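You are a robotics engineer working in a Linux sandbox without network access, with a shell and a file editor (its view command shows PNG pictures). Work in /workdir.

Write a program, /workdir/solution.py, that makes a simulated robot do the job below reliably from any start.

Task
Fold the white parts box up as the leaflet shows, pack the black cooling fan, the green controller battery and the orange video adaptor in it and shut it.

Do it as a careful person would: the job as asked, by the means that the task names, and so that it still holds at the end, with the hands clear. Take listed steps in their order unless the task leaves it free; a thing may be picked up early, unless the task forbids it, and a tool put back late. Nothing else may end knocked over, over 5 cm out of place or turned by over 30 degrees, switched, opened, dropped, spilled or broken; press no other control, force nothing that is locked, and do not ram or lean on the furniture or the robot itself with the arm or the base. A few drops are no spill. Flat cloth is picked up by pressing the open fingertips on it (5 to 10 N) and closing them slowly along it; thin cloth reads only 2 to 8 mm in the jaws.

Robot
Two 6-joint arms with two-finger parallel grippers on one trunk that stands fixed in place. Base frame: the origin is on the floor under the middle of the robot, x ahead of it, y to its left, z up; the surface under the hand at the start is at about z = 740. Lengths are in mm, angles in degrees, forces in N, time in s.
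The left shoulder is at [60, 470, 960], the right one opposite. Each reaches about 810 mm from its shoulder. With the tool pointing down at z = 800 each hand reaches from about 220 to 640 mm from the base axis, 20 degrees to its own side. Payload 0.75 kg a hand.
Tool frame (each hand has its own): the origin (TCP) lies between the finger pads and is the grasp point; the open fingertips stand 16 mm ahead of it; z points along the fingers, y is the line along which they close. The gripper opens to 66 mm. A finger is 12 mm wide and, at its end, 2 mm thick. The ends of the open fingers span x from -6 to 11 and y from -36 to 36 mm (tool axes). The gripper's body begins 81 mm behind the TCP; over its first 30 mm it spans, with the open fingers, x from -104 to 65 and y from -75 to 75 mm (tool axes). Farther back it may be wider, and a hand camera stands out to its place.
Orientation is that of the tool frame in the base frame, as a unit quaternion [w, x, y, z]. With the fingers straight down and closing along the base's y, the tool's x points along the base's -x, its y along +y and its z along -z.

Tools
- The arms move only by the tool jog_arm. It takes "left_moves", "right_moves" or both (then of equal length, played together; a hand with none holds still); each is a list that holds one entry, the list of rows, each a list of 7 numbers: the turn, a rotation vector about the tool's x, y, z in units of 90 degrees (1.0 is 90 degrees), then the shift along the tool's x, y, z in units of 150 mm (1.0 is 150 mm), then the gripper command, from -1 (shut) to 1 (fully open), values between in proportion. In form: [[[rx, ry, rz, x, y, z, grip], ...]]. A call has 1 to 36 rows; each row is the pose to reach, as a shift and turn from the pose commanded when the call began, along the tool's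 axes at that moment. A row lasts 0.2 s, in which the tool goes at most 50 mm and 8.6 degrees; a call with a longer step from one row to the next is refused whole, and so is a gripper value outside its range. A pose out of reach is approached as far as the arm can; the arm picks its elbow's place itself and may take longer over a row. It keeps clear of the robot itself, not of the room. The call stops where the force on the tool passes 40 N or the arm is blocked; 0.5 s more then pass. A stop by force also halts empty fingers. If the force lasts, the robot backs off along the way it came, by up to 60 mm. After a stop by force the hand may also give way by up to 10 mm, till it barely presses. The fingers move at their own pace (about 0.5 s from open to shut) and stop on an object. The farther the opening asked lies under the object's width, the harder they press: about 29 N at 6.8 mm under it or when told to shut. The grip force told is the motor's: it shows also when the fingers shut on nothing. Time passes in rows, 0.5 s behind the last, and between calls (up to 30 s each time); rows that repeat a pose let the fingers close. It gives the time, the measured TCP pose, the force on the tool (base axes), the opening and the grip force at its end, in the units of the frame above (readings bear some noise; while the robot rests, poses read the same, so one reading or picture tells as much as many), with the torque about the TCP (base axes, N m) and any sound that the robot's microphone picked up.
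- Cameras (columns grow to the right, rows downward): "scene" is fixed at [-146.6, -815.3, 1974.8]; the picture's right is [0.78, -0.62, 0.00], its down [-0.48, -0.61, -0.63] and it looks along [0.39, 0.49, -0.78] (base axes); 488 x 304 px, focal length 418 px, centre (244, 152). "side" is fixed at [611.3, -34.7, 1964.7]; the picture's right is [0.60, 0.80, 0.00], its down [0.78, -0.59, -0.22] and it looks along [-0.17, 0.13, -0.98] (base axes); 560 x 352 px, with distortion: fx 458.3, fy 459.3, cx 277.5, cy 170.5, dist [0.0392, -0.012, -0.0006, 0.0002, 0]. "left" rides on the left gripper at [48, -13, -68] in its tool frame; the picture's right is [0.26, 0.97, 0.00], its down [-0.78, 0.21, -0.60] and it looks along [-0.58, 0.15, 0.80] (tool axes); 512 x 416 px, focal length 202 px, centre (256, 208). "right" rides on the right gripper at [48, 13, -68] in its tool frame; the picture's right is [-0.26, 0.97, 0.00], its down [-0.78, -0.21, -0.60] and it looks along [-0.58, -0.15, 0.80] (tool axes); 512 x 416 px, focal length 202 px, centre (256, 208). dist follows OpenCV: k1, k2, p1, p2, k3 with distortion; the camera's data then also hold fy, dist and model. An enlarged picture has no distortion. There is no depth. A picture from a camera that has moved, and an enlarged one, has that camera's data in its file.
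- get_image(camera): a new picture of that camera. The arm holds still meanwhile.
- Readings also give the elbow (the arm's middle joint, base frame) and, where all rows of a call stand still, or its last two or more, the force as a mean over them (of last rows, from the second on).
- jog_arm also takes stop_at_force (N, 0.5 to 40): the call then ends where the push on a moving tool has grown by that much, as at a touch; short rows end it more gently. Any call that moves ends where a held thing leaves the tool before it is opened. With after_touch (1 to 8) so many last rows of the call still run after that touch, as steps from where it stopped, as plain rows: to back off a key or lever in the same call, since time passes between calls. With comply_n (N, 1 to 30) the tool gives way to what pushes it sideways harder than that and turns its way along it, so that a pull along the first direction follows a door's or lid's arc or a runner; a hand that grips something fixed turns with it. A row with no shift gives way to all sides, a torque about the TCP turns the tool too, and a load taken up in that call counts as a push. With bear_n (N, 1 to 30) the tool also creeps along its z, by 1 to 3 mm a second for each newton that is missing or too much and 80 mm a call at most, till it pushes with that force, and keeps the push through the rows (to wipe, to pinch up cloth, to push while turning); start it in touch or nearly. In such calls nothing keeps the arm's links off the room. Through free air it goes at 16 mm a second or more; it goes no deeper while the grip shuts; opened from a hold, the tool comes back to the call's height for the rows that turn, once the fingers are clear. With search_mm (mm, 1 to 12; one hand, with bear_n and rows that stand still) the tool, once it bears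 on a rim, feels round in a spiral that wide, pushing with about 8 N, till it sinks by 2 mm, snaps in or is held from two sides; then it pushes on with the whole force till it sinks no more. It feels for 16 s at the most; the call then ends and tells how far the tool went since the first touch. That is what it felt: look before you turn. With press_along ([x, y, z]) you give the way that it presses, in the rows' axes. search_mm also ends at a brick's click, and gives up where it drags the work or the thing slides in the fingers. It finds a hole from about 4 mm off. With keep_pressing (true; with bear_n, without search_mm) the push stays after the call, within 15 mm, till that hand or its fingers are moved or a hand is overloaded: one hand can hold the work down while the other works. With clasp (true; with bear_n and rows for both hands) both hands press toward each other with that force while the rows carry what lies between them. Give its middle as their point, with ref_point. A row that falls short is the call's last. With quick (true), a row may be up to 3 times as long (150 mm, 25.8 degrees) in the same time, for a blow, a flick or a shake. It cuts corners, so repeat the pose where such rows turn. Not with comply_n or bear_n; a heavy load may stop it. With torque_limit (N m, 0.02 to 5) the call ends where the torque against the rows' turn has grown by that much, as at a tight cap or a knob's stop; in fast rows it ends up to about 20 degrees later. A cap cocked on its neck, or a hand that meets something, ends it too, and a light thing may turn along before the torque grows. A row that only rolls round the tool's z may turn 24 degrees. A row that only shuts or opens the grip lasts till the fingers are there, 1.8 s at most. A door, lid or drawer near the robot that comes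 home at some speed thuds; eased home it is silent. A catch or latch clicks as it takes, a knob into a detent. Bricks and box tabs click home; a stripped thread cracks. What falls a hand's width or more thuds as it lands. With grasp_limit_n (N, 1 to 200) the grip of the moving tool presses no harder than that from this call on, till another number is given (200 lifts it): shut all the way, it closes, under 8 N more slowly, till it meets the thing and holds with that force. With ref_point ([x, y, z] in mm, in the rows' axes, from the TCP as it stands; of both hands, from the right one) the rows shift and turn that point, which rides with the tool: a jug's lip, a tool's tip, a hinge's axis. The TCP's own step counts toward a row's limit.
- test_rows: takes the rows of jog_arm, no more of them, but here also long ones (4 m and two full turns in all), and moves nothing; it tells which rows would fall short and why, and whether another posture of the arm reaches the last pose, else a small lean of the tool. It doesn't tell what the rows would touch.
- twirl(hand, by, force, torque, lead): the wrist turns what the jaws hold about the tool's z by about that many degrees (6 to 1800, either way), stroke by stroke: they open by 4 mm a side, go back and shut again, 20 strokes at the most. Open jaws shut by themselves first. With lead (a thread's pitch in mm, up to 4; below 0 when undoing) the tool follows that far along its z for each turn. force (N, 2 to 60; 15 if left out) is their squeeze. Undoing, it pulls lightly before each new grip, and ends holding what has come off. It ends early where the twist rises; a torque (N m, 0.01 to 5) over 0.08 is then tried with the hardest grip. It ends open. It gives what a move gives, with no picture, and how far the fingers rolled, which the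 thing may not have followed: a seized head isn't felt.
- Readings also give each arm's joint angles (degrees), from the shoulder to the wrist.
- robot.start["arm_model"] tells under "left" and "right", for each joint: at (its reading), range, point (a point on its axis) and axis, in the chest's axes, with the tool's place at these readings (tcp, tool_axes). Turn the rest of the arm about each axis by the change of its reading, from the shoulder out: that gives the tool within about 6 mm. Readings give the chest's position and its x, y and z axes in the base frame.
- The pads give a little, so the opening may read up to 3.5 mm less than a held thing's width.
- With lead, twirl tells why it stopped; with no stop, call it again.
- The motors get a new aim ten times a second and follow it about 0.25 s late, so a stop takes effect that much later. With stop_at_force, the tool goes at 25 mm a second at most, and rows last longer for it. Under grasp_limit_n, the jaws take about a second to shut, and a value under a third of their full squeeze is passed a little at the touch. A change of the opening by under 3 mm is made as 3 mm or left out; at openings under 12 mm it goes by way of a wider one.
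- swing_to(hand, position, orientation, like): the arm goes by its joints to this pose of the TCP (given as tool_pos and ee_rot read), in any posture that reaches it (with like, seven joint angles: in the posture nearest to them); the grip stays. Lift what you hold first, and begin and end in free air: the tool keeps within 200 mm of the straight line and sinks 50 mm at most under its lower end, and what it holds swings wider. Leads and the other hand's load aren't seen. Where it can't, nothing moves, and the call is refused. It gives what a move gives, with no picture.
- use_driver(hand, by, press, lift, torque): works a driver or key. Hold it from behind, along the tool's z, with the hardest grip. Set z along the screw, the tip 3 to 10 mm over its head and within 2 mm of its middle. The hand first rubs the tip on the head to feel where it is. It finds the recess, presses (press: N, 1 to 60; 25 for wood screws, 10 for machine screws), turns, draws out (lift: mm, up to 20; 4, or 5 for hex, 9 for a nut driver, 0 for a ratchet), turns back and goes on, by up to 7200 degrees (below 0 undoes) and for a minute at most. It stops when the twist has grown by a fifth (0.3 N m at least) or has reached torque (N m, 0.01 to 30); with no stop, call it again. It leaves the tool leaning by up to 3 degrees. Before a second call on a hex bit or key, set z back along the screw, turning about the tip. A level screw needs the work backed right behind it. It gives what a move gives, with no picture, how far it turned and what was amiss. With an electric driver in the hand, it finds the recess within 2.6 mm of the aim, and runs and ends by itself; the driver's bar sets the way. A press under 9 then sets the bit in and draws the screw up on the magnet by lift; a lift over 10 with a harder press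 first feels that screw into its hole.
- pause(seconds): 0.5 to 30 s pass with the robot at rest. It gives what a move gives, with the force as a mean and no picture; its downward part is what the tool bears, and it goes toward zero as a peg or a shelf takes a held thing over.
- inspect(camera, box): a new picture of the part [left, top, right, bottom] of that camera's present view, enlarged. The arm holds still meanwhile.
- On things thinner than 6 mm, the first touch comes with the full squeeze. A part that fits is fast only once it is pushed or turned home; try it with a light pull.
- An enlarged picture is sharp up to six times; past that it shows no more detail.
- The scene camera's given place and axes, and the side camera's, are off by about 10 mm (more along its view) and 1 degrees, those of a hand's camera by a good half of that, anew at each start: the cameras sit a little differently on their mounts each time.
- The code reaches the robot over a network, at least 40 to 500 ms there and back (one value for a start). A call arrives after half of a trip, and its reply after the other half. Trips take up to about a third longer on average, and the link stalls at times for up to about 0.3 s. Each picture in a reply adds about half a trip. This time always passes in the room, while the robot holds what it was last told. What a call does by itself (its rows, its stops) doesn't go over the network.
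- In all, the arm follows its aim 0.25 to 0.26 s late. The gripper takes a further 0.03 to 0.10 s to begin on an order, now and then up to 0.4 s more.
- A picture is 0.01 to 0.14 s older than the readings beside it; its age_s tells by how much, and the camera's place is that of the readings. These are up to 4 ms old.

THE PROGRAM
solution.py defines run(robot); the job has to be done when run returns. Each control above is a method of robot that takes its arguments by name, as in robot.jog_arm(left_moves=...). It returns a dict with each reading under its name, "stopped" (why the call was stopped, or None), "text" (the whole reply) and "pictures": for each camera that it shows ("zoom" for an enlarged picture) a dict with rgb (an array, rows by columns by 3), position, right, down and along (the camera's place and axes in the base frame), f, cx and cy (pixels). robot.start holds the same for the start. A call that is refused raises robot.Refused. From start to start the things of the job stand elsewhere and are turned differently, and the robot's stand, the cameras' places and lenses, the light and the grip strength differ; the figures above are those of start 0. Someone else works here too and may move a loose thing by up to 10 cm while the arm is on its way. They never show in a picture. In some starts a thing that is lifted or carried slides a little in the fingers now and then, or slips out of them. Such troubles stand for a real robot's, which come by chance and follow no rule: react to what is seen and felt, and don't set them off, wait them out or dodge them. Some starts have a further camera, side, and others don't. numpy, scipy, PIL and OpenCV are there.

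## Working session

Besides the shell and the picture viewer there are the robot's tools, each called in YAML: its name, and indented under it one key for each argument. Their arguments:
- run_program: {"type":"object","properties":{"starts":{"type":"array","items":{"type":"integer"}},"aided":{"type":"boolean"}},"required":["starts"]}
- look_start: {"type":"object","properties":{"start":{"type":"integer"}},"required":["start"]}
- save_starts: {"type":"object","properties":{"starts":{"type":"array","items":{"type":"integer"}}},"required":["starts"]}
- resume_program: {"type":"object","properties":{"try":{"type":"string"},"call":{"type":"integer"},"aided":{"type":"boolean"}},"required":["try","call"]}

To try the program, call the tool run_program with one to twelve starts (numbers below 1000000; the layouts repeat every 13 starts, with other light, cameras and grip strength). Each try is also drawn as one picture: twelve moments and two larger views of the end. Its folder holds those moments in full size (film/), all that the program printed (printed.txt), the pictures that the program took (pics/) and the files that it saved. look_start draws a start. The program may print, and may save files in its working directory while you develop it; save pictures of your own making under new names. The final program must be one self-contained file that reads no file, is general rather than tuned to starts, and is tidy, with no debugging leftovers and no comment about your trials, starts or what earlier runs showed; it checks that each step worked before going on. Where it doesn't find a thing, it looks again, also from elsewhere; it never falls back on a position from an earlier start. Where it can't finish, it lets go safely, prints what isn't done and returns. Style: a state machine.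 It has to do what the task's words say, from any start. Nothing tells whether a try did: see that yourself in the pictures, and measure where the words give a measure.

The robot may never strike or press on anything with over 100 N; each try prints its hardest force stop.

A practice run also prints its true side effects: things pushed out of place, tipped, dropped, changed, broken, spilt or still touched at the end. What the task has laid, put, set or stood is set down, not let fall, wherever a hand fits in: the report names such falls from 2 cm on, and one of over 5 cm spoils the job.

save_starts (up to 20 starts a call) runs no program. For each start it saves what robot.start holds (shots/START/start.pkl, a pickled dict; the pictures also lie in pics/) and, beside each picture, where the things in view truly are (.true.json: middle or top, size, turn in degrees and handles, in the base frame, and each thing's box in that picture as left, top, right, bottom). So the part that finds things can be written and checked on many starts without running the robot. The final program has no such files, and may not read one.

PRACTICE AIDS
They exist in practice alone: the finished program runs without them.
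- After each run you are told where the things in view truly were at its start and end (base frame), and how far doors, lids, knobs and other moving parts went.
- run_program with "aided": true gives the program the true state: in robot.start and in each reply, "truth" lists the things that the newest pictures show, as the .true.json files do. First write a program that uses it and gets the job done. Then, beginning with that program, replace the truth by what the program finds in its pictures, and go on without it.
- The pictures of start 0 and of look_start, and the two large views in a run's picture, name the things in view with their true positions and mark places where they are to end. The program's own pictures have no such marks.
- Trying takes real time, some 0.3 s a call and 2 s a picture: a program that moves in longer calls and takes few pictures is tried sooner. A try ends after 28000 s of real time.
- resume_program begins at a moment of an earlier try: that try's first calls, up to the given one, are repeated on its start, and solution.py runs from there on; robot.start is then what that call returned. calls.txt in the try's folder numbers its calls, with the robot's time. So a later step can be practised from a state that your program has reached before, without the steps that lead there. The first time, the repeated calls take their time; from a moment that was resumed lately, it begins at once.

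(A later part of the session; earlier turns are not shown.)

```bash
cd /workdir; ls; ls src dev tmp | head -150; wc -l src/*
```

```text
__pycache__
dev
pics
runs
shots
solution.py
src
start0
tmp
dev:
body.py
dry.py
e1.py
e10.py
e11.py
e12.py
e2.py
e3.py
e4.py
e5.py
e6.py
e7.py
e8.py
e9.py
f1.py
f2.py
f3.py
kin.py
lib.py
mk.sh
model.py

src:
a_geom.py
b_box.py
c_vision.py
d_arm.py
e_calib.py
f_stage.py
g_fold.py
x_dev.py

tmp:
bd.py
c.py
cal.py
chk.py
dry
ed.py
f0.png
f1.png
f10.png
f11.png
f2.png
f3.png
f4.png
f5.png
f6.png
f7.png
f8.png
f9.png
fing.py
fr.py
fr2.py
geo.py
k.py
l.sh
last.sh
log.txt
m.png
m2.png
mont.py
ov.png
ov.py
pnp.py
rec.pkl
rect.py
rect0.png
survey.pkl
survey.py
t.py
t1.py
t2.py
t3.py
tab.py
v.py
  143 src/a_geom.py
  132 src/b_box.py
  153 src/c_vision.py
  269 src/d_arm.py
  126 src/e_calib.py
   93 src/f_stage.py
  140 src/g_fold.py
   60 src/x_dev.py
 1116 total
```

```bash
cd /workdir; cat src/a_geom.py src/b_box.py
```

```text
import copy

import cv2
import numpy as np
from scipy.ndimage import map_coordinates
from scipy.optimize import least_squares
from scipy.spatial.transform import Rotation

# ---------------------------------------------------------------- geometry (mm, degrees, N)

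X, Y, Z = np.eye(3)
TABLE = 740.0


def vec(*values):
    return np.array(values, float)


def unit(v):
    v = np.asarray(v, float)
    return v / np.linalg.norm(v, axis=-1, keepdims=True)


def sin(angle):
    return np.sin(np.radians(angle))


def cos(angle):
    return np.cos(np.radians(angle))


def wrap(angle, period=360.0):
    return (angle + period / 2) % period - period / 2


def rot(axis, angle):
    x, y, z = unit(axis)
    k = np.array([[0, -z, y], [z, 0, -x], [-y, x, 0]])
    return np.eye(3) + sin(angle) * k + (1 - cos(angle)) * (k @ k)


def rotvec(R):
    return np.degrees(Rotation.from_matrix(R).as_rotvec())


def from_rotvec(v):
    return Rotation.from_rotvec(np.radians(v)).as_matrix()


def from_quat(q):
    return Rotation.from_quat([q[1], q[2], q[3], q[0]]).as_matrix()


def to_quat(R):
    return np.roll(Rotation.from_matrix(R).as_quat(), 1).tolist()


def orthonormal(M):
    u, _, vt = np.linalg.svd(M)
    return u @ vt


def frame(z, y):
    """The axes of a tool whose fingers point along z and close along y."""
    z = unit(z)
    y = unit(y - z * np.dot(y, z))
    return np.column_stack([np.cross(y, z), y, z])


class Failed(Exception):
    """A step did not work."""


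class Chain:
    """Kinematics of one arm, from the robot's own model of it."""
    JOINTS = [0, 1, 3, 4, 5, 6]

    def __init__(self, model, chest):
        self.zero = np.array(model['at'], float)[self.JOINTS]
        self.range = np.array(model['range'], float)[self.JOINTS]
        self.points = np.array(model['point'])[self.JOINTS] + chest
        self.axes = unit(np.array(model['axis'])[self.JOINTS])
        self.tcp = np.array(model['tcp']) + chest
        self.tool = orthonormal(np.array(model['tool_axes']).T)
        self.offsets, self.upright = np.zeros(6), self.links(np.zeros(6))

    def corrected(self, error):
        """The arm as it truly is. error: joint offsets, shift and turn of the base, shift and turn of the tool."""
        new, turn, shoulder = copy.copy(self), from_rotvec(error[9:12]), self.points[1]
        new.zero, new.offsets = self.zero - error[:6], error[:6]
        new.points = (self.points - shoulder) @ turn.T + shoulder + error[6:9]
        new.axes = self.axes @ turn.T
        new.tcp = turn @ (self.tcp + self.tool @ error[12:15] - shoulder) + shoulder + error[6:9]
        new.tool = turn @ self.tool @ from_rotvec(error[15:18])
        return new

    def links(self, q):
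        """The tool's pose, and the place and axis of each joint."""
        R, t, points, axes = np.eye(3), np.zeros(3), [], []
        for point, axis, angle in zip(self.points, self.axes, q - self.zero):
            points.append(R @ point + t)
            axes.append(R @ axis)
            turn = rot(axis, angle)
            t, R = t + R @ (point - turn @ point), R @ turn
        return R @ self.tcp + t, R @ self.tool, np.array(points), np.array(axes)

    def pose(self, q):
        return self.links(q)[:2]

    def solve(self, p, R, q):
        """The joint angles near q for a pose, and by how much they miss it."""
        q = np.array(q, float)
        for _ in range(40):
            here, axes_here, points, axes = self.links(q)
            miss = np.r_[p - here, 3 * rotvec(R @ axes_here.T)]
            if np.abs(miss).max() < 0.01:
                break
            J = np.vstack([np.radians(np.cross(axes, here - points).T), 3 * axes.T])
            step = np.linalg.solve(J.T @ J + 1e-3 * np.eye(6), J.T @ miss)
            q += step * min(1, 15 / np.abs(step).max())
        return q, np.abs(miss).max()

    def estimate(self, p, R):
        """Nearly the joint angles for each of many poses, with the elbow up (nan where it is too far)."""
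        tcp, tool, joints, axes = self.upright
        upper = joints[2] - joints[1]
        a, b = np.linalg.norm(upper), np.linalg.norm(joints[4] - joints[2])
        wrist = p - np.linalg.norm(tcp - joints[4]) * R[..., 2] - joints[1]
        span = np.linalg.norm(wrist, axis=-1)
        heading, lean = np.arctan2(wrist[..., 1], wrist[..., 0]), np.arccos(wrist[..., 2] / span)
        shoulder = lean - np.arccos(np.clip((a * a + span ** 2 - b * b) / (2 * a * span), -1, 1))
        shoulder -= np.arctan2(upper[0], upper[2])
        forearm = lean + np.arccos(np.clip((b * b + span ** 2 - a * a) / (2 * b * span), -1, 1))
        turn = Rotation.from_euler('ZY', np.c_[heading.ravel(), forearm.ravel()]).as_matrix()
        M = (turn.transpose(0, 2, 1) @ R.reshape(-1, 3, 3) @ tool.T).reshape(R.shape)
        q = np.stack([heading, shoulder, forearm - shoulder, np.arctan2(M[..., 1, 2], M[..., 0, 2]),
                      np.arccos(np.clip(M[..., 2, 2], -1, 1)), np.arctan2(M[..., 2, 1], -M[..., 2, 0])], -1)
        q = wrap(np.degrees(q) * np.sign(axes.sum(1)) - self.offsets)
        return np.where(span[..., None] < a + b, q, np.nan)

    def margin(self, q):
        return np.nan_to_num(np.minimum(q - self.range[:, 0], self.range[:, 1] - q).min(-1), nan=-90)


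# ---------------------------------------------------------------- the box

CARD = 2.8


def mirrored(outline):
    return [(-u, v) for u, v in reversed(outline)]


def symmetric(outline):
    return outline + mirrored(outline)


SIDE = [(86.5, -73.2), (131, -73.2), (131, 73.2), (86.5, 73.2)]
FRONT_EAR = [(89, -73.2), (89, -131.3), (119, -131.3), (129, -113), (129, -73.2)]
BACK_EAR = [(129, 73.2), (129, 106.5), (118, 125.6), (89, 125.6), (89, 73.2)]
WING = [(81.7, 129), (91, 133.5), (100, 142), (110, 155), (118.8, 169), (118.8, 244), (81.7, 257.3)]
SLOT = [(29.7, -72.5), (29.7, -67.5), (66.5, -67.5), (66.5, -72.5)]

# The flat blank in the floor's axes (u across, v toward the lid).
# name: the panel it hangs on, the middle of the crease, the way from there onto it, the outline
PANELS = {
    'floor': (None, (0, 0), (0, 1), symmetric([(86.5, -76.6), (86.5, 76.6)])),
    'side+': ('floor', (86.5, 0), (1, 0), SIDE),
    'side-': ('floor', (-86.5, 0), (-1, 0), mirrored(SIDE)),
    'front ear+': ('side+', (109, -73.2), (0, -1), FRONT_EAR),
    'front ear-': ('side-', (-109, -73.2), (0, -1), mirrored(FRONT_EAR)),
    'back ear+': ('side+', (109, 73.2), (0, 1), BACK_EAR),
    'back ear-': ('side-', (-109, 73.2), (0, 1), mirrored(BACK_EAR)),
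    'front': ('floor', (0, -76.6), (0, -1), symmetric([(86.5, -121.7), (86.5, -76.6)])),
    'top': ('front', (0, -121.7), (0, -1), symmetric([(83.5, -128.4), (83.5, -121.7)])),
    'inner': ('top', (0, -128.4), (0, -1),
              symmetric([(31, -171), (31.5, -174), (64, -174), (64.5, -171), (80.4, -171), (83.5, -128.4)])),
    'back': ('floor', (0, 76.6), (0, 1), symmetric([(86, 76.6), (86, 121.7)])),
    'lid': ('back', (0, 121.7), (0, 1), symmetric([(81.7, 121.7), (81.7, 264.8)])),
    'wing+': ('lid', (81.7, 203), (1, 0), WING),
    'wing-': ('lid', (-81.7, 203), (-1, 0), mirrored(WING)),
    'flap': ('lid', (0, 264.8), (0, 1), symmetric([(77, 264.8), (65.5, 301.3)])),
}


def ancestry(name):
    return [name] + ancestry(PANELS[name][0]) if name else []


def outline_samples(name, step=4.0):
    """Points along a panel's outline: place, outward normal, and whether the card is cut there."""
    shapes = [np.float32(panel[3]) for panel in PANELS.values()]
    _, crease, way, outline = PANELS[name]
    rows = []
    for loop in [outline] + ([SLOT, mirrored(SLOT)] if name == 'floor' else []):
        for a, b in zip(np.array(loop, float), np.roll(loop, -1, axis=0)):
            normal, count = unit(b - a)[::-1] * (1, -1), int(np.linalg.norm(b - a) // step)
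            for point in a + (b - a) * (np.arange(count)[:, None] + 0.5) / count:
                beyond = tuple(map(float, point + normal / 2))
                cut = loop is not outline or not any(cv2.pointPolygonTest(s, beyond, False) > 0 for s in shapes)
                if cut or abs(np.dot(point - crease, way)) < 0.1:
                    rows.append([*point, CARD / 2, *normal, 0, cut])
    rows = np.array(rows)
    return rows[:, :3], rows[:, 3:6], rows[:, 6] > 0


SAMPLES = {name: outline_samples(name) for name in PANELS}


class Box:
    """Where the box lies and how far each crease is folded."""

    def __init__(self, x, y, yaw):
        self.middle, self.yaw = vec(x, y, TABLE), yaw
        self.angle = {name: 0.0 for name in PANELS}

    @property
    def axes(self):
        return rot(Z, self.yaw)

    def at(self, u, v, height=0.0):
        return self.middle + self.axes @ (u, v, height)

    def local(self, point):
        return (point - self.middle) @ self.axes

    def placed(self, x, y, yaw):
        new = Box(x, y, yaw)
        new.angle = dict(self.angle)
        return new

    def frames(self):
        """For each panel, the turn and shift that take its flat coordinates into the room."""
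        frames = {'floor': (self.axes, self.middle)}
        for name, (parent, crease, way, _) in list(PANELS.items())[1:]:
            turn, pivot = rot(np.cross((*way, 0), Z), self.angle[name]), vec(*crease, CARD / 2)
            R, t = frames[parent]
            frames[name] = R @ turn, R @ (pivot - turn @ pivot) + t
        return frames

    def spheres(self):
        """The box's outlines as spheres, to keep clear of."""
        points = np.vstack([SAMPLES[name][0][::4] @ R.T + t for name, (R, t) in self.frames().items()])
        return np.c_[points, np.full(len(points), 6.0)]

    def hides(self, eye, points):
        """Which of the points the card hides from the eye."""
        hidden = np.zeros(len(points), bool)
        for name, (R, t) in self.frames().items():
            start, ends = (eye - t) @ R - Z * CARD / 2, (points - t) @ R - Z * CARD / 2
            behind = ends[:, 2] * np.sign(start[2]) < -0.6 * CARD
            hits = start[:2] + (ends[behind] - start)[:, :2] * (start[2] / (start[2] - ends[behind, 2:]))
            hull = cv2.convexHull(np.float32(PANELS[name][3]))[:, 0]
            normals = unit(np.roll(hull, -1, axis=0) - hull)[:, ::-1] * (1, -1)
            hidden[behind] |= (hits @ normals.T - (hull * normals).sum(1)).max(1) < 1.5
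        return hidden

    def edges(self, eye):
        """The edges that show from the eye: points, tangents, the way to the darker side, whether that way is
        certain, and the panel of each."""
        parts = []
        for name, (R, t) in self.frames().items():
            points, normals, cut = SAMPLES[name]
            points, normals = points @ R.T + t, normals @ R.T
            face = R[:, 2] * np.sign(R[:, 2] @ (eye - points[0]))
            rim_shows = cut & (((eye - points) * normals).sum(1) > 0)
            on_table = cut & (points[:, 2] < TABLE + 2 * CARD) & (abs(face[2]) > 0.98)
            darker = np.where(rim_shows[:, None], normals - face, normals)
            keep = cut | (abs(self.angle[name]) > 35)
            columns = points + face * CARD / 2, np.cross(face, normals), darker, rim_shows | on_table
            parts.append([column[keep] for column in (*columns, np.full(len(cut), name, object))])
        columns = [np.concatenate(column) for column in zip(*parts)]
        shown = ~self.hides(eye, columns[0])
        return [column[shown] for column in columns]
```

```bash
cd /workdir; cat src/d_arm.py
```

```text
# ---------------------------------------------------------------- the arms

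TIP = vec(2, 0, 16)                                 # between the fingertips, in the tool's axes
OPEN = 66.0
STIFFNESS = vec(65, 265, 255, 85, 150, 30)          # of each joint, N m per radian
SAG = vec(0, 0.137, 0.11, 0.6, 0.3, 0)              # degrees per N m of the arm's weight
FRICTION = vec(0.09, 0.29, 0.24, 0.18, 0.22, 0.2)   # degrees, without load
STAND_FRONT, STAND_TOP, BASE_RADIUS = 185.0, 835.0, 125.0
TABLE_END = 475.0


def hand_spheres(side, opening):
    """The hand as spheres (x, y, z, radius) in the tool's axes: the fingers first."""
    spheres = [(x, k * (opening / 2 + y), z, r) for k in (-1, 1)
               for x, y, z, r in ((2, 1, 12, 4), (2, 4, 2, 6), (1, 8, -12, 9), (0, 14, -30, 13), (-3, 21, -55, 19))]
    spheres += [(x, y, -103, 22) for x in (-12, 8) for y in (-55, -28, 0, 28, 55)]
    spheres += [(-50, 0, -120, 20), (-80, 0, -108, 28), (53, -13 * side, -75, 16), (35, -8 * side, -98, 10),
                (0, 0, -140, 30), (0, 0, -175, 30)]
    return np.array(spheres, float)


def gap(a, b):
    return (np.linalg.norm(a[:, None, :3] - b[:, :3], axis=2) - a[:, None, 3] - b[:, 3]).min()


class Arm:
    """One arm: what it reads, where it truly is, and what it has been told."""

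    def __init__(self, name, start):
        self.name, self.side = name, 1 if name == 'left' else -1
        self.chain = self.true = Chain(start['arm_model'][name], np.array(start['chest position']))
        self.read(start)
        view = View(start['pictures'][name])
        self.mount = (view.place - self.reading[0]) @ self.reading[1], self.reading[1].T @ view.axes
        self.sightings, self.error = [], np.zeros(18)
        self.grip, self.heading, self.trim = float(np.clip(self.opening, 0, OPEN)), np.zeros(6), np.zeros(6)
        self.stay()

    def read(self, reply):
        self.reading = np.array(reply[self.name + '_tool_pos']), from_quat(reply[self.name + '_ee_rot'])
        self.q = self.chain.solve(*self.reading, np.array(reply[self.name + '_joint angles'])[Chain.JOINTS])[0]
        self.force = np.array(reply[self.name + '_force'])
        self.opening, self.squeeze = reply[self.name + '_opening'], reply[self.name + '_grasp_force']

    def stay(self):
        """Takes the measured pose as the commanded one."""
        self.command, self.goal_q, self.push = self.reading, self.q.copy(), np.zeros(3)

    def at(self, point=TIP):
        p, R = self.true.pose(self.q)
        return p + R @ point

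    @property
    def axes(self):
        return self.true.pose(self.q)[1]

    def goal(self, point=TIP):
        p, R = self.true.pose(self.goal_q)
        return p + R @ point

    @property
    def goal_axes(self):
        return self.true.pose(self.goal_q)[1]

    def camera(self, q, chain=None):
        p, R = (chain or self.true).pose(q)
        return p + R @ self.mount[0], R @ self.mount[1]

    def spheres(self, q, opening=OPEN):
        p, R, joints, _ = self.true.links(q)
        hand = hand_spheres(self.side, opening)
        links = [(*(joints[a] + (joints[b] - joints[a]) * t), r)
                 for a, b, r in ((1, 2, 38), (2, 4, 33)) for t in np.linspace(0.2, 1, 8)]
        return np.vstack([np.c_[hand[:, :3] @ R.T + p, hand[:, 3]], links])

    def posture(self, tip, R):
        """The joint angles that reach this pose with room to spare, or None."""
        q = self.true.estimate(tip - R @ TIP, R)
        if self.true.margin(q) > 0:
            q, miss = self.true.solve(tip - R @ TIP, R, q)
            if miss < 0.1 and self.true.margin(q) > 1.5 and q[4] > 5:
                return q
        return None

    def aim(self, q, push):
        """The joint command that brings the soft arm to q and makes it push with that force."""
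        self.heading = np.clip(self.heading + (q - self.goal_q) / 0.08, -1, 1)
        self.goal_q, self.push = q, push
        p, R, joints, axes = self.true.links(q)

        def levers(point):
            return np.cross(axes, point - joints) / 1000

        weight = 9.81 * (0.69 * levers(joints[2])[:, 2] * (np.arange(6) < 2)
                         + 0.58 * levers(joints[4])[:, 2] * (np.arange(6) < 4) + 0.8 * levers(p - 110 * R[:, 2])[:, 2])
        give = np.degrees(levers(p + R @ TIP) / STIFFNESS[:, None])
        load = SAG * weight + give @ push
        rub = (FRICTION + 0.5 * np.abs(load)) * self.heading
        if np.any(push):
            wrench = np.c_[give, np.degrees(axes / STIFFNESS[:, None]) * 0.1]
            felt = np.linalg.solve(wrench.T @ wrench + 1e-5 * np.eye(6), wrench.T @ rub)[:3]
            rub -= give @ unit(push) * (felt @ unit(push)) * min(1.0, np.linalg.norm(push) / 25) ** 4
        return q + load + rub + self.trim


class Path:
    """Rows of a fifth of a second for one arm, from its present goal on."""

    def __init__(self, arm):
        self.arm, self.rows = arm, []
        self.q, self.grip, self.push = arm.goal_q, arm.grip, arm.push

    def to(self, place=None, axes=None, grip=None, push=None, point=TIP, speed=120, turn=30, rows=1):
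        """Takes that point of the tool straight to the place, while the tool turns to the axes."""
        p, R = self.arm.true.pose(self.q)
        start, first_grip, first_push = p + R @ point, self.grip, self.push
        shift = np.zeros(3) if place is None else place - start
        spin = np.zeros(3) if axes is None else rotvec(R.T @ axes)
        self.grip = first_grip if grip is None else float(np.clip(grip, 0, OPEN))
        self.push = first_push if push is None else np.asarray(push, float)
        count = max(rows, int(np.ceil(max(np.linalg.norm(shift) / speed, np.linalg.norm(spin) / turn,
                                          np.linalg.norm(self.push - first_push) / 40) * 5 - 1e-3)))
        for share in np.arange(1, count + 1) / count:
            now = R @ from_rotvec(spin * share)
            self.q, miss = self.arm.true.solve(start + shift * share - now @ point, now, self.q)
            if miss > 1 or self.arm.true.margin(self.q) < 0.5:
                raise Failed(f'the {self.arm.name} arm cannot reach {np.round(start + shift * share)} {self.q} {miss}')
            self.rows.append((self.q, first_grip + (self.grip - first_grip) * share,
                              first_push + (self.push - first_push) * share))
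        return self

    def swing(self, goal):
        """Goes to these joint angles, all joints together."""
        shares = np.linspace(0, 1, 41)
        poses = [self.arm.true.pose(self.q + (goal - self.q) * share) for share in shares]
        steps = [max(np.linalg.norm(p1 - p0) / 40, np.linalg.norm(rotvec(R0.T @ R1)) / 7.8, np.abs(goal - self.q).max() / 560)
                 for (p0, R0), (p1, R1) in zip(poses, poses[1:])]
        lengths = np.r_[0, np.cumsum(steps)]
        for share in np.interp(np.linspace(0, lengths[-1], int(lengths[-1]) + 2)[1:], lengths, shares):
            self.rows.append((self.q + (goal - self.q) * share, self.grip, self.push))
        self.q = self.rows[-1][0]
        return self

    def by(self, shift, **options):
        p, R = self.arm.true.pose(self.q)
        return self.to(p + R @ TIP + shift, **options)

    def wait(self, seconds):
        return self.to(rows=int(round(seconds * 5)))


class Rig:
    """Both arms and the cameras."""

    def __init__(self, robot):
        self.robot, self.box = robot, None
        self.left, self.right = self.arms = Arm('left', robot.start), Arm('right', robot.start)

    def other(self, arm):
        return self.right if arm is self.left else self.left

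    def call(self, tool, **arguments):
        try:
            reply = getattr(self.robot, tool)(**arguments)
        except self.robot.Refused as refusal:
            raise Failed(f'{tool} was refused: {refusal}')
        if 'left_tool_pos' in reply:
            for arm in self.arms:
                arm.read(reply)
        return reply

    def play(self, *paths, **options):
        """Plays the paths together; the shorter one waits at its end."""
        count = max(len(path.rows) for path in paths)
        for first in range(0, count, 36):
            moves = {}
            for path in paths:
                arm, rows = path.arm, []
                p0, R0 = arm.command
                for index in range(first, min(first + 36, count)):
                    q, arm.grip, push = path.rows[min(index, len(path.rows) - 1)]
                    p, R = arm.chain.pose(arm.aim(q, push))
                    spin = rotvec(arm.command[1].T @ R)
                    R = arm.command[1] @ from_rotvec(spin * min(1, 8.5 / (np.linalg.norm(spin) + 1e-9)))
                    arm.command = p, R
                    rows.append([*(rotvec(R0.T @ R) / 90).tolist(), *((p - p0) @ R0 / 150).tolist(), arm.grip / 33 - 1])
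                moves[arm.name + '_moves'] = [rows]
            reply = self.call('jog_arm', **moves, **options)
            if reply['stopped'] or 'out of reach' in reply['text']:
                for path in paths:
                    self.halt(path.arm, known=bool(reply['stopped']))
                raise Failed(reply['stopped'] or 'a pose was out of reach')

    def halt(self, arm, known):
        """Takes up the arm's goal anew where a call has left it."""
        arm.stay()
        if not known:
            self.call('swing_to', hand=arm.name, position=arm.command[0].tolist(), orientation=to_quat(arm.command[1]),
                      like=np.insert(arm.q, 2, 0).tolist())

    def go(self, arm, place=None, axes=None, **options):
        self.play(Path(arm).to(place, axes, **options))

    def settle(self, arm):
        """Takes out what is left between the goal and the reading."""
        for _ in range(2):
            if np.linalg.norm(arm.goal() - arm.at()) < 0.7 and np.abs(arm.goal_q - arm.q).max() < 0.2:
                break
            arm.trim = np.clip(arm.trim + arm.goal_q - arm.q, -0.8, 0.8)
            self.go(arm)

    def pause(self, seconds):
        self.call('pause', seconds=seconds)

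    def picture(self, camera):
        return self.call('get_image', camera=camera)['pictures'][camera]

    def view(self, arm):
        picture = self.picture(arm.name)
        return View(picture, *arm.camera(arm.q))

    def room_gap(self, arm, centres, radii):
        """How far these spheres keep from the stand, the arm's own base and the leaflet."""
        x, y, z = np.moveaxis(centres, -1, 0)
        shoulder = arm.true.points[1]
        gaps = (np.hypot(np.maximum(x - STAND_FRONT, 0), np.maximum(z - STAND_TOP, 0)),
                np.hypot(x - shoulder[0], y - shoulder[1]) - BASE_RADIUS, self.far_limit + 0.35 * (z - TABLE) - x)
        return (np.min(gaps, axis=0) - radii).min(-1)

    def clearance(self, arm, q, things=None):
        """How far the arm keeps from the room, the things on the table and the other arm."""
        spheres, other = arm.spheres(q, arm.grip), self.other(arm)
        hand = spheres[:-16]
        gaps = [(hand[:, 2] - hand[:, 3]).min() - TABLE - 18, self.room_gap(arm, hand[:, :3], hand[:, 3]),
                gap(spheres, other.spheres(other.goal_q, other.grip)) - 15]
        return min(gaps + ([] if things is None else [gap(hand, things)]))

    far_limit = 620.0

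    def travel(self, arm, q):
        """Goes through free air to these joint angles, by way of higher poses where the direct way is not clear."""
        things = None if self.box is None else self.box.spheres()
        need = min(15, self.clearance(arm, arm.goal_q, things) - 2, self.clearance(arm, q, things) - 2)

        def raised(start, lift):
            p, R = arm.true.pose(start)
            toward = unit((arm.true.points[1] - p) * (1, 1, 0)) if p[0] > 400 else np.zeros(3)
            return arm.true.solve(p + lift * (Z + toward / 3), R, start)[0]

        for up, down in ((0, 0), (70, 0), (0, 70), (70, 70), (150, 70), (70, 150), (150, 150), (230, 230)):
            route = [arm.goal_q] + [raised(arm.goal_q, up)] * bool(up) + [raised(q, down)] * bool(down) + [q]
            if all(arm.true.margin(b) > 1 and self.clearance(arm, a + (b - a) * share, things) >= need
                   for a, b in zip(route, route[1:]) for share in np.linspace(0, 1, 2 + int(np.abs(b - a).max() / 5))):
                path, arm.trim = Path(arm), np.zeros(6)
                for stop in route[1:]:
                    path.swing(stop)
                return self.play(path)
        raise Failed(f'the {arm.name} arm has no clear way')

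    def reach(self, arm, tip, axes):
        q = arm.posture(tip, axes)
        if q is None:
            raise Failed(f'the {arm.name} arm cannot reach {np.round(tip)}')
        self.travel(arm, q)

    def park(self, arm):
        self.reach(arm, vec(320, 520 * arm.side, TABLE + 270), frame(-Z, Y))
```

```bash
cd /workdir; cat src/c_vision.py src/e_calib.py
```

```text
# ---------------------------------------------------------------- vision

class View:
    """A picture, with the place and the axes (right, down, along) of its camera."""

    def __init__(self, picture, place=None, axes=None):
        self.rgb, self.focal = picture['rgb'], picture['f']
        self.centre = vec(picture['cx'], picture['cy']) - 0.5
        told = np.column_stack([picture['right'], picture['down'], picture['along']])
        self.place = np.array(picture['position'], float) if place is None else place
        self.axes = orthonormal(told) if axes is None else axes
        grey = cv2.GaussianBlur(self.rgb.astype(np.float32).mean(2), (0, 0), 0.7)
        self.grey = grey / np.percentile(grey, 88)
        dark = cv2.morphologyEx(np.uint8(self.grey < 0.38), cv2.MORPH_OPEN, np.ones((7, 7), np.uint8))
        self.usable = cv2.erode(1 - dark, np.ones((7, 7), np.uint8), borderValue=0)

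    def project(self, points):
        seen = (points - self.place) @ self.axes
        return seen[..., :2] / np.maximum(seen[..., 2:], 1.0) * self.focal + self.centre

    def ray_to(self, pixels, height):
        """Where the rays through these pixels reach that height."""
        rays = np.concatenate([(pixels - self.centre) / self.focal, np.ones_like(pixels[..., :1])], -1) @ self.axes.T
        return self.place + rays * (height - self.place[2]) / np.minimum(rays[..., 2:], -1e-3)

    def sample(self, image, pixels, order=1):
        return map_coordinates(image, [pixels[..., 1], pixels[..., 0]], order=order)

    def normals(self, points, tangents, darker):
        """The edges' pixels, and their normals in the picture, toward the darker side."""
        pixels = self.project(points)
        normals = unit(self.project(points + tangents * 0.3) - pixels + 1e-9)[:, ::-1] * (1, -1)
        side = ((self.project(points + darker * 0.3) - pixels) * normals).sum(1)
        return pixels, normals * np.where(side < 0, -1, 1)[:, None]

    def steps(self, pixels, normals, certain, reach, masked=True, least=0.02):
        """How far along its normal the picture's edge lies from each pixel (nan if there is none)."""
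        offsets = np.arange(-reach - 0.75, reach + 0.76, 0.25)
        line = pixels[:, None] + normals[:, None] * offsets[:, None]
        grey = self.sample(self.grey, line)
        drop = grey[:, :-4] - grey[:, 4:]
        drop = np.where(certain[:, None], drop, np.abs(drop))
        if masked:
            drop *= self.sample(self.usable, line[:, 2:-2], 0)
        before, here, after = drop[:, :-2], drop[:, 1:-1], drop[:, 2:]
        peaks = (here >= before) & (here > after) & (here > least)
        score = peaks * np.minimum(here, 4 * least) * np.exp(-(offsets[3:-3] / reach) ** 2)
        best = score.argmax(1)
        return np.where(score.max(1) > 0, offsets[3:-3][best], np.nan)

    def leverage(self, points, normals):
        """By how many pixels along its normal each point moves for a millimetre in the room."""
        seen = (points - self.place) @ self.axes
        depth = np.maximum(seen[:, 2:], 1.0)
        return np.c_[normals, -(normals * seen[:, :2] / depth).sum(1)] * self.focal / depth @ self.axes.T

    def move(self, shift, turn):
        self.place, self.axes = self.place + shift, from_rotvec(turn) @ self.axes


def twist_columns(points, leverage, pivot):
    """Pixels moved for a shift (mm) and for a turn about the pivot (degrees)."""
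    return np.c_[leverage, np.radians(np.cross(points - pivot, leverage))]


def robust_step(J, offsets, reach, prior, moved):
    """One Gauss-Newton step that ignores stray edges and keeps the total near zero by the prior's information."""
    found = ~np.isnan(offsets)
    J, offsets, step = J[found], offsets[found], np.zeros(len(moved))
    noise = max(0.7, reach / 3)
    for _ in range(4):
        weight = 1 / (noise ** 2 + (offsets - J @ step) ** 2) ** 2 * noise ** 2
        information = J.T @ (J * weight[:, None])
        step = np.linalg.solve(information + prior, J.T @ (weight * offsets) - prior @ moved)
    return step, information


def search_box(view, box, shift, turn, step, count=1):
    """The best places for the box within that shift and turn of where it is thought to be."""
    scale = view.focal / np.linalg.norm(box.middle - view.place)
    slope = np.dstack([cv2.Sobel(view.grey, cv2.CV_32F, *d, scale=1 / 8) for d in ((1, 0), (0, 1))])
    slope *= view.usable[..., None] / (np.linalg.norm(slope, axis=2, keepdims=True) + 0.03)
    slope = np.pad(cv2.GaussianBlur(slope, (0, 0), max(1.0, 0.6 * step * scale)), ((1, 1), (1, 1), (0, 0)))
    steps, turns = np.arange(-(shift // step), shift // step + 1) * step, step / 3
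    shifts = np.stack(np.meshgrid(steps, steps, [0.0]), -1).reshape(-1, 3)
    found = []
    for yaw in box.yaw + np.arange(-(turn // turns), turn // turns + 1) * turns:
        points, tangents, darker, certain, _ = box.placed(*box.middle[:2], yaw).edges(view.place)
        use = np.flatnonzero(certain)[::1 + int(step // 4)]
        normals = view.normals(points[use], tangents[use], darker[use])[1]
        pixels = np.clip(view.project(points[use] + shifts[:, None]) + 1.5, 0, vec(*slope.shape[1::-1]) - 1)
        score = -np.einsum('spk,pk->s', slope[pixels[..., 1].astype(int), pixels[..., 0].astype(int)], normals)
        found.append((score.max(), *(box.middle + shifts[score.argmax()])[:2], yaw))
    return [box.placed(*place) for _, *place in sorted(found, reverse=True)[:count]]


def measure_edges(view, box, reach):
    """The box's edges in the picture: points, leverage, distance to the true edge, and panels."""
    points, tangents, darker, certain, names = box.edges(view.place)
    pixels, normals = view.normals(points, tangents, darker)
    use = view.sample(view.usable, pixels, 0) > 0
    offsets = view.steps(pixels[use], normals[use], certain[use], reach)
    return points[use], view.leverage(points[use], normals[use]), offsets, names[use]


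def fit_camera(view, box, reaches):
    """Moves the view's camera till the box fits its picture. Gives the number of edge points that fit,
    their share, and the information that they hold."""
    prior, moved = np.diag(1 / vec(40, 40, 40, 8, 8, 8) ** 2), np.zeros(6)
    for reach in reaches:
        points, leverage, offsets, _ = measure_edges(view, box, reach)
        step, information = robust_step(-twist_columns(points, leverage, view.place), offsets, reach, prior, moved)
        view.move(step[:3], step[3:])
        moved += step
    fitting = np.sum(np.abs(offsets) < 0.8)
    return fitting, fitting / max(len(offsets), 1), information


def finger_outline(opening):
    """The outline of the fingertips as the hand's camera sees it, in the tool's axes."""
    rows = []
    for side in (-1, 1):
        inside = vec(0, side * (opening / 2 + 2), 6)
        for start, way, lengths in (((7.0, 0.3, 16), (0.213, 0.414, -1), np.arange(2, 30, 1.5)),
                                    ((-3.2, 0, 16), (-0.324, 0.081, -1), np.arange(2, 30, 1.5)),
                                    ((-3.2, 0, 16), (1, 0, 0), np.linspace(1.5, 8.7, 6))):
            for length in lengths:
                point = (np.add(start, np.multiply(way, length)) + Y * opening / 2) * (1, side, 1)
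                rows.append([*point, *np.multiply(way, (1, side, 1)), *(inside - point)])
    return np.hsplit(np.array(rows), 3)


def fit_mount(shots, place, axes):
    """Where a hand's camera sits on the tool, from pictures of the fingers, and the share of their outline that
    fits. shots: (picture, opening)."""
    prior, fits = np.diag(1 / vec(9, 6, 9, 0.4, 0.4, 0.4) ** 2), []
    for depth in (0, -12, 12):
        views = [(View(picture, place + depth * axes[:, 2], axes), finger_outline(w)) for picture, w in shots]
        moved = np.r_[depth * axes[:, 2], 0, 0, 0]
        for reach in (16, 16, 12, 8, 5, 3, 2, 2):
            rows, offsets = [], []
            for view, (points, tangents, darker) in views:
                pixels, normals = view.normals(points, tangents, darker)
                offsets.append(view.steps(pixels, normals, np.ones(len(points), bool), reach, False, 0.1))
                rows.append(-twist_columns(points, view.leverage(points, normals), view.place))
            step = robust_step(np.vstack(rows), np.concatenate(offsets), reach, prior, moved)[0]
            moved += step
            for view, _ in views:
                view.move(step[:3], step[3:])
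        fits.append((view.place, view.axes, np.mean(np.abs(np.concatenate(offsets)) < 0.8)))
    return max(fits, key=lambda fit: fit[2])


# ---------------------------------------------------------------- calibration on the flat blank

ERROR_SPREAD = np.r_[np.full(6, 4.0), np.full(3, 6.0), np.full(3, 0.7), np.full(3, 1.5), np.full(3, 0.4)]
VIEWS_PER_ARM = 10


def find_blank(rig):
    """The flat blank as the scene camera shows it, and that camera's picture."""
    picture = rig.picture('scene')
    view = View(picture)
    box = search_box(view, search_box(view, Box(440, 120, 0), 360, 180, 15)[0], 15, 6, 4)[0]
    count, share, _ = fit_camera(view, box, (3, 2, 2))
    if count < 250 or share < 0.75:
        raise Failed('the flat box does not show in the scene camera')
    return box, picture


def calibrate_mount(rig, arm):
    """Learns the camera's place on the hand; tells whether the fingers showed clearly enough for it."""
    shots = []
    for grip in (OPEN / 2, OPEN):
        rig.play(Path(arm).to(grip=grip).wait(0.6))
        shots.append((rig.picture(arm.name), arm.opening))
    place, axes, share = fit_mount(shots, *arm.mount)
    if share > 0.75:
        arm.mount = place, axes
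    return share > 0.75


def survey_postures(rig, arm, usable, random):
    """Postures, as unlike each other as may be, from which the hand's camera sees much of the blank."""
    view, box, found = copy.copy(usable), rig.box, []
    points = box.edges(box.at(0, 0, 1000))[0]
    for _ in range(4000):
        axes = frame(vec(*random.uniform(-0.9, 0.9, 2), -1), rot(Z, random.uniform(0, 360)) @ X)
        along = axes @ arm.mount[1][:, 2]
        if along[2] > -0.6:
            continue
        view.axes = axes @ arm.mount[1]
        view.place = box.at(*random.uniform(-170, 170, 2) + (0, 65)) + along / along[2] * random.uniform(170, 320)
        seen = np.mean(view.sample(view.usable, view.project(points), 0))
        tool = view.place - axes @ arm.mount[0]
        if seen < 0.55 or np.linalg.norm(tool - 175 * axes[:, 2] - arm.true.points[1]) > 600:
            continue
        q = arm.posture(tool + axes @ TIP, axes)
        if q is not None and q[4] > 12 and abs(q[3]) < 100 and arm.true.margin(q) > 6 and rig.clearance(arm, q) > 45:
            backdrop = view.ray_to(view.project(finger_outline(OPEN)[0] @ axes.T + tool), TABLE)
            found.append((seen - along[2] + np.mean((backdrop[:, 0] > 260) & (backdrop[:, 1] < TABLE_END)), q))
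        if len(found) >= 70:
            break
    chosen = [max(found, key=lambda entry: entry[0])[1]] if found else []
    while len(chosen) < min(len(found), VIEWS_PER_ARM + 4):
        chosen.append(max((q for _, q in found), key=lambda q: min(
            np.linalg.norm((q - other) * (1, 1.5, 1, 0.7, 1, 0.3)) for other in chosen)))
    return chosen


def sight_blank(view, box, roughly):
    """The camera's pose in the blank's axes and its weight in the fit, or None if the blank is not recognised."""
    fits = []
    for guess in search_box(view, box, *((110, 14, 10, 4) if roughly else (30, 4, 6, 2))):
        trial = copy.copy(view)
        trial.place, trial.axes = box.at(*guess.local(view.place)), box.axes @ guess.axes.T @ view.axes
        fits.append((*fit_camera(trial, box, (12, 12, 9, 7, 5, 3, 2, 2)), trial))
    count, share, information, view = max(fits, key=lambda fit: fit[0])
    if count < 120 or share < 0.75:
        return None
    turn = np.kron(np.eye(2), box.axes)
    spread = np.linalg.inv(turn.T @ information @ turn + 1e-6 * np.eye(6)) + np.diag(vec(.3, .3, .3, .08, .08, .08) ** 2)
    return box.local(view.place), box.axes.T @ view.axes, np.linalg.cholesky(np.linalg.inv(spread)).T


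def fit_arms(rig, rough):
    """Finds both arms' errors and the blank's place from all sightings; gives each sighting's misfit."""
    def misfits(x):
        box, rows = Box(*x[:3]), []
        for arm, error in zip(rig.arms, x[3:].reshape(2, -1)):
            chain = arm.chain.corrected(error)
            for q, place, axes, weight in arm.sightings:
                here, axes_here = arm.camera(q, chain)
                rows.append(weight @ np.r_[box.local(here) - place, rotvec(box.axes.T @ axes_here @ axes.T)])
        return np.array(rows)

    expected = np.r_[rough.middle[:2], rough.yaw, np.zeros(36)]
    spread = np.r_[30, 30, 2, ERROR_SPREAD, ERROR_SPREAD]

    def residuals(x):
        rows = misfits(x)
        return np.r_[(rows / (1 + (rows ** 2).mean(1, keepdims=True) / 9) ** 0.25).ravel(), (x - expected) / spread]

    start = np.r_[rig.box.middle[:2], rig.box.yaw, rig.left.error, rig.right.error]
    x = least_squares(residuals, start, x_scale=spread, method='lm', max_nfev=240, ftol=1e-3).x
    rig.box = Box(*x[:3])
    for arm, error in zip(rig.arms, x[3:].reshape(2, -1)):
        arm.error, arm.true = error, arm.chain.corrected(error)
    return np.sqrt((misfits(x) ** 2).mean(1))


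def calibrate(rig):
    """Learns where the hands truly are, by looking at the flat blank from many sides."""
    for arm in reversed(rig.arms):
        rig.park(arm)
    rough, scene = find_blank(rig)
    rig.box, random = rough, np.random.default_rng(0)
    for arm in reversed(rig.arms):
        arm.sightings, mounted = [], False
        for q in survey_postures(rig, arm, rig.view(arm), random):
            rig.travel(arm, q)
            mounted = mounted or calibrate_mount(rig, arm)
            sighting = sight_blank(rig.view(arm), rig.box, len(arm.sightings) < 4)
            if sighting:
                arm.sightings.append((arm.q, *sighting))
                if len(arm.sightings) in (1, 2, 4, 6):
                    fit_arms(rig, rough)
            if len(arm.sightings) == VIEWS_PER_ARM:
                break
        if len(arm.sightings) < 6 or not mounted:
            raise Failed(f'the {arm.name} camera has too few views of the box')
        if arm is rig.right:
            rig.park(arm)
    misfit = fit_arms(rig, rough)
    rig.note('misfit', misfit, rig.left.error, rig.right.error)
    if np.median(misfit) > 2.5:
        raise Failed('the views of the box do not agree')
```

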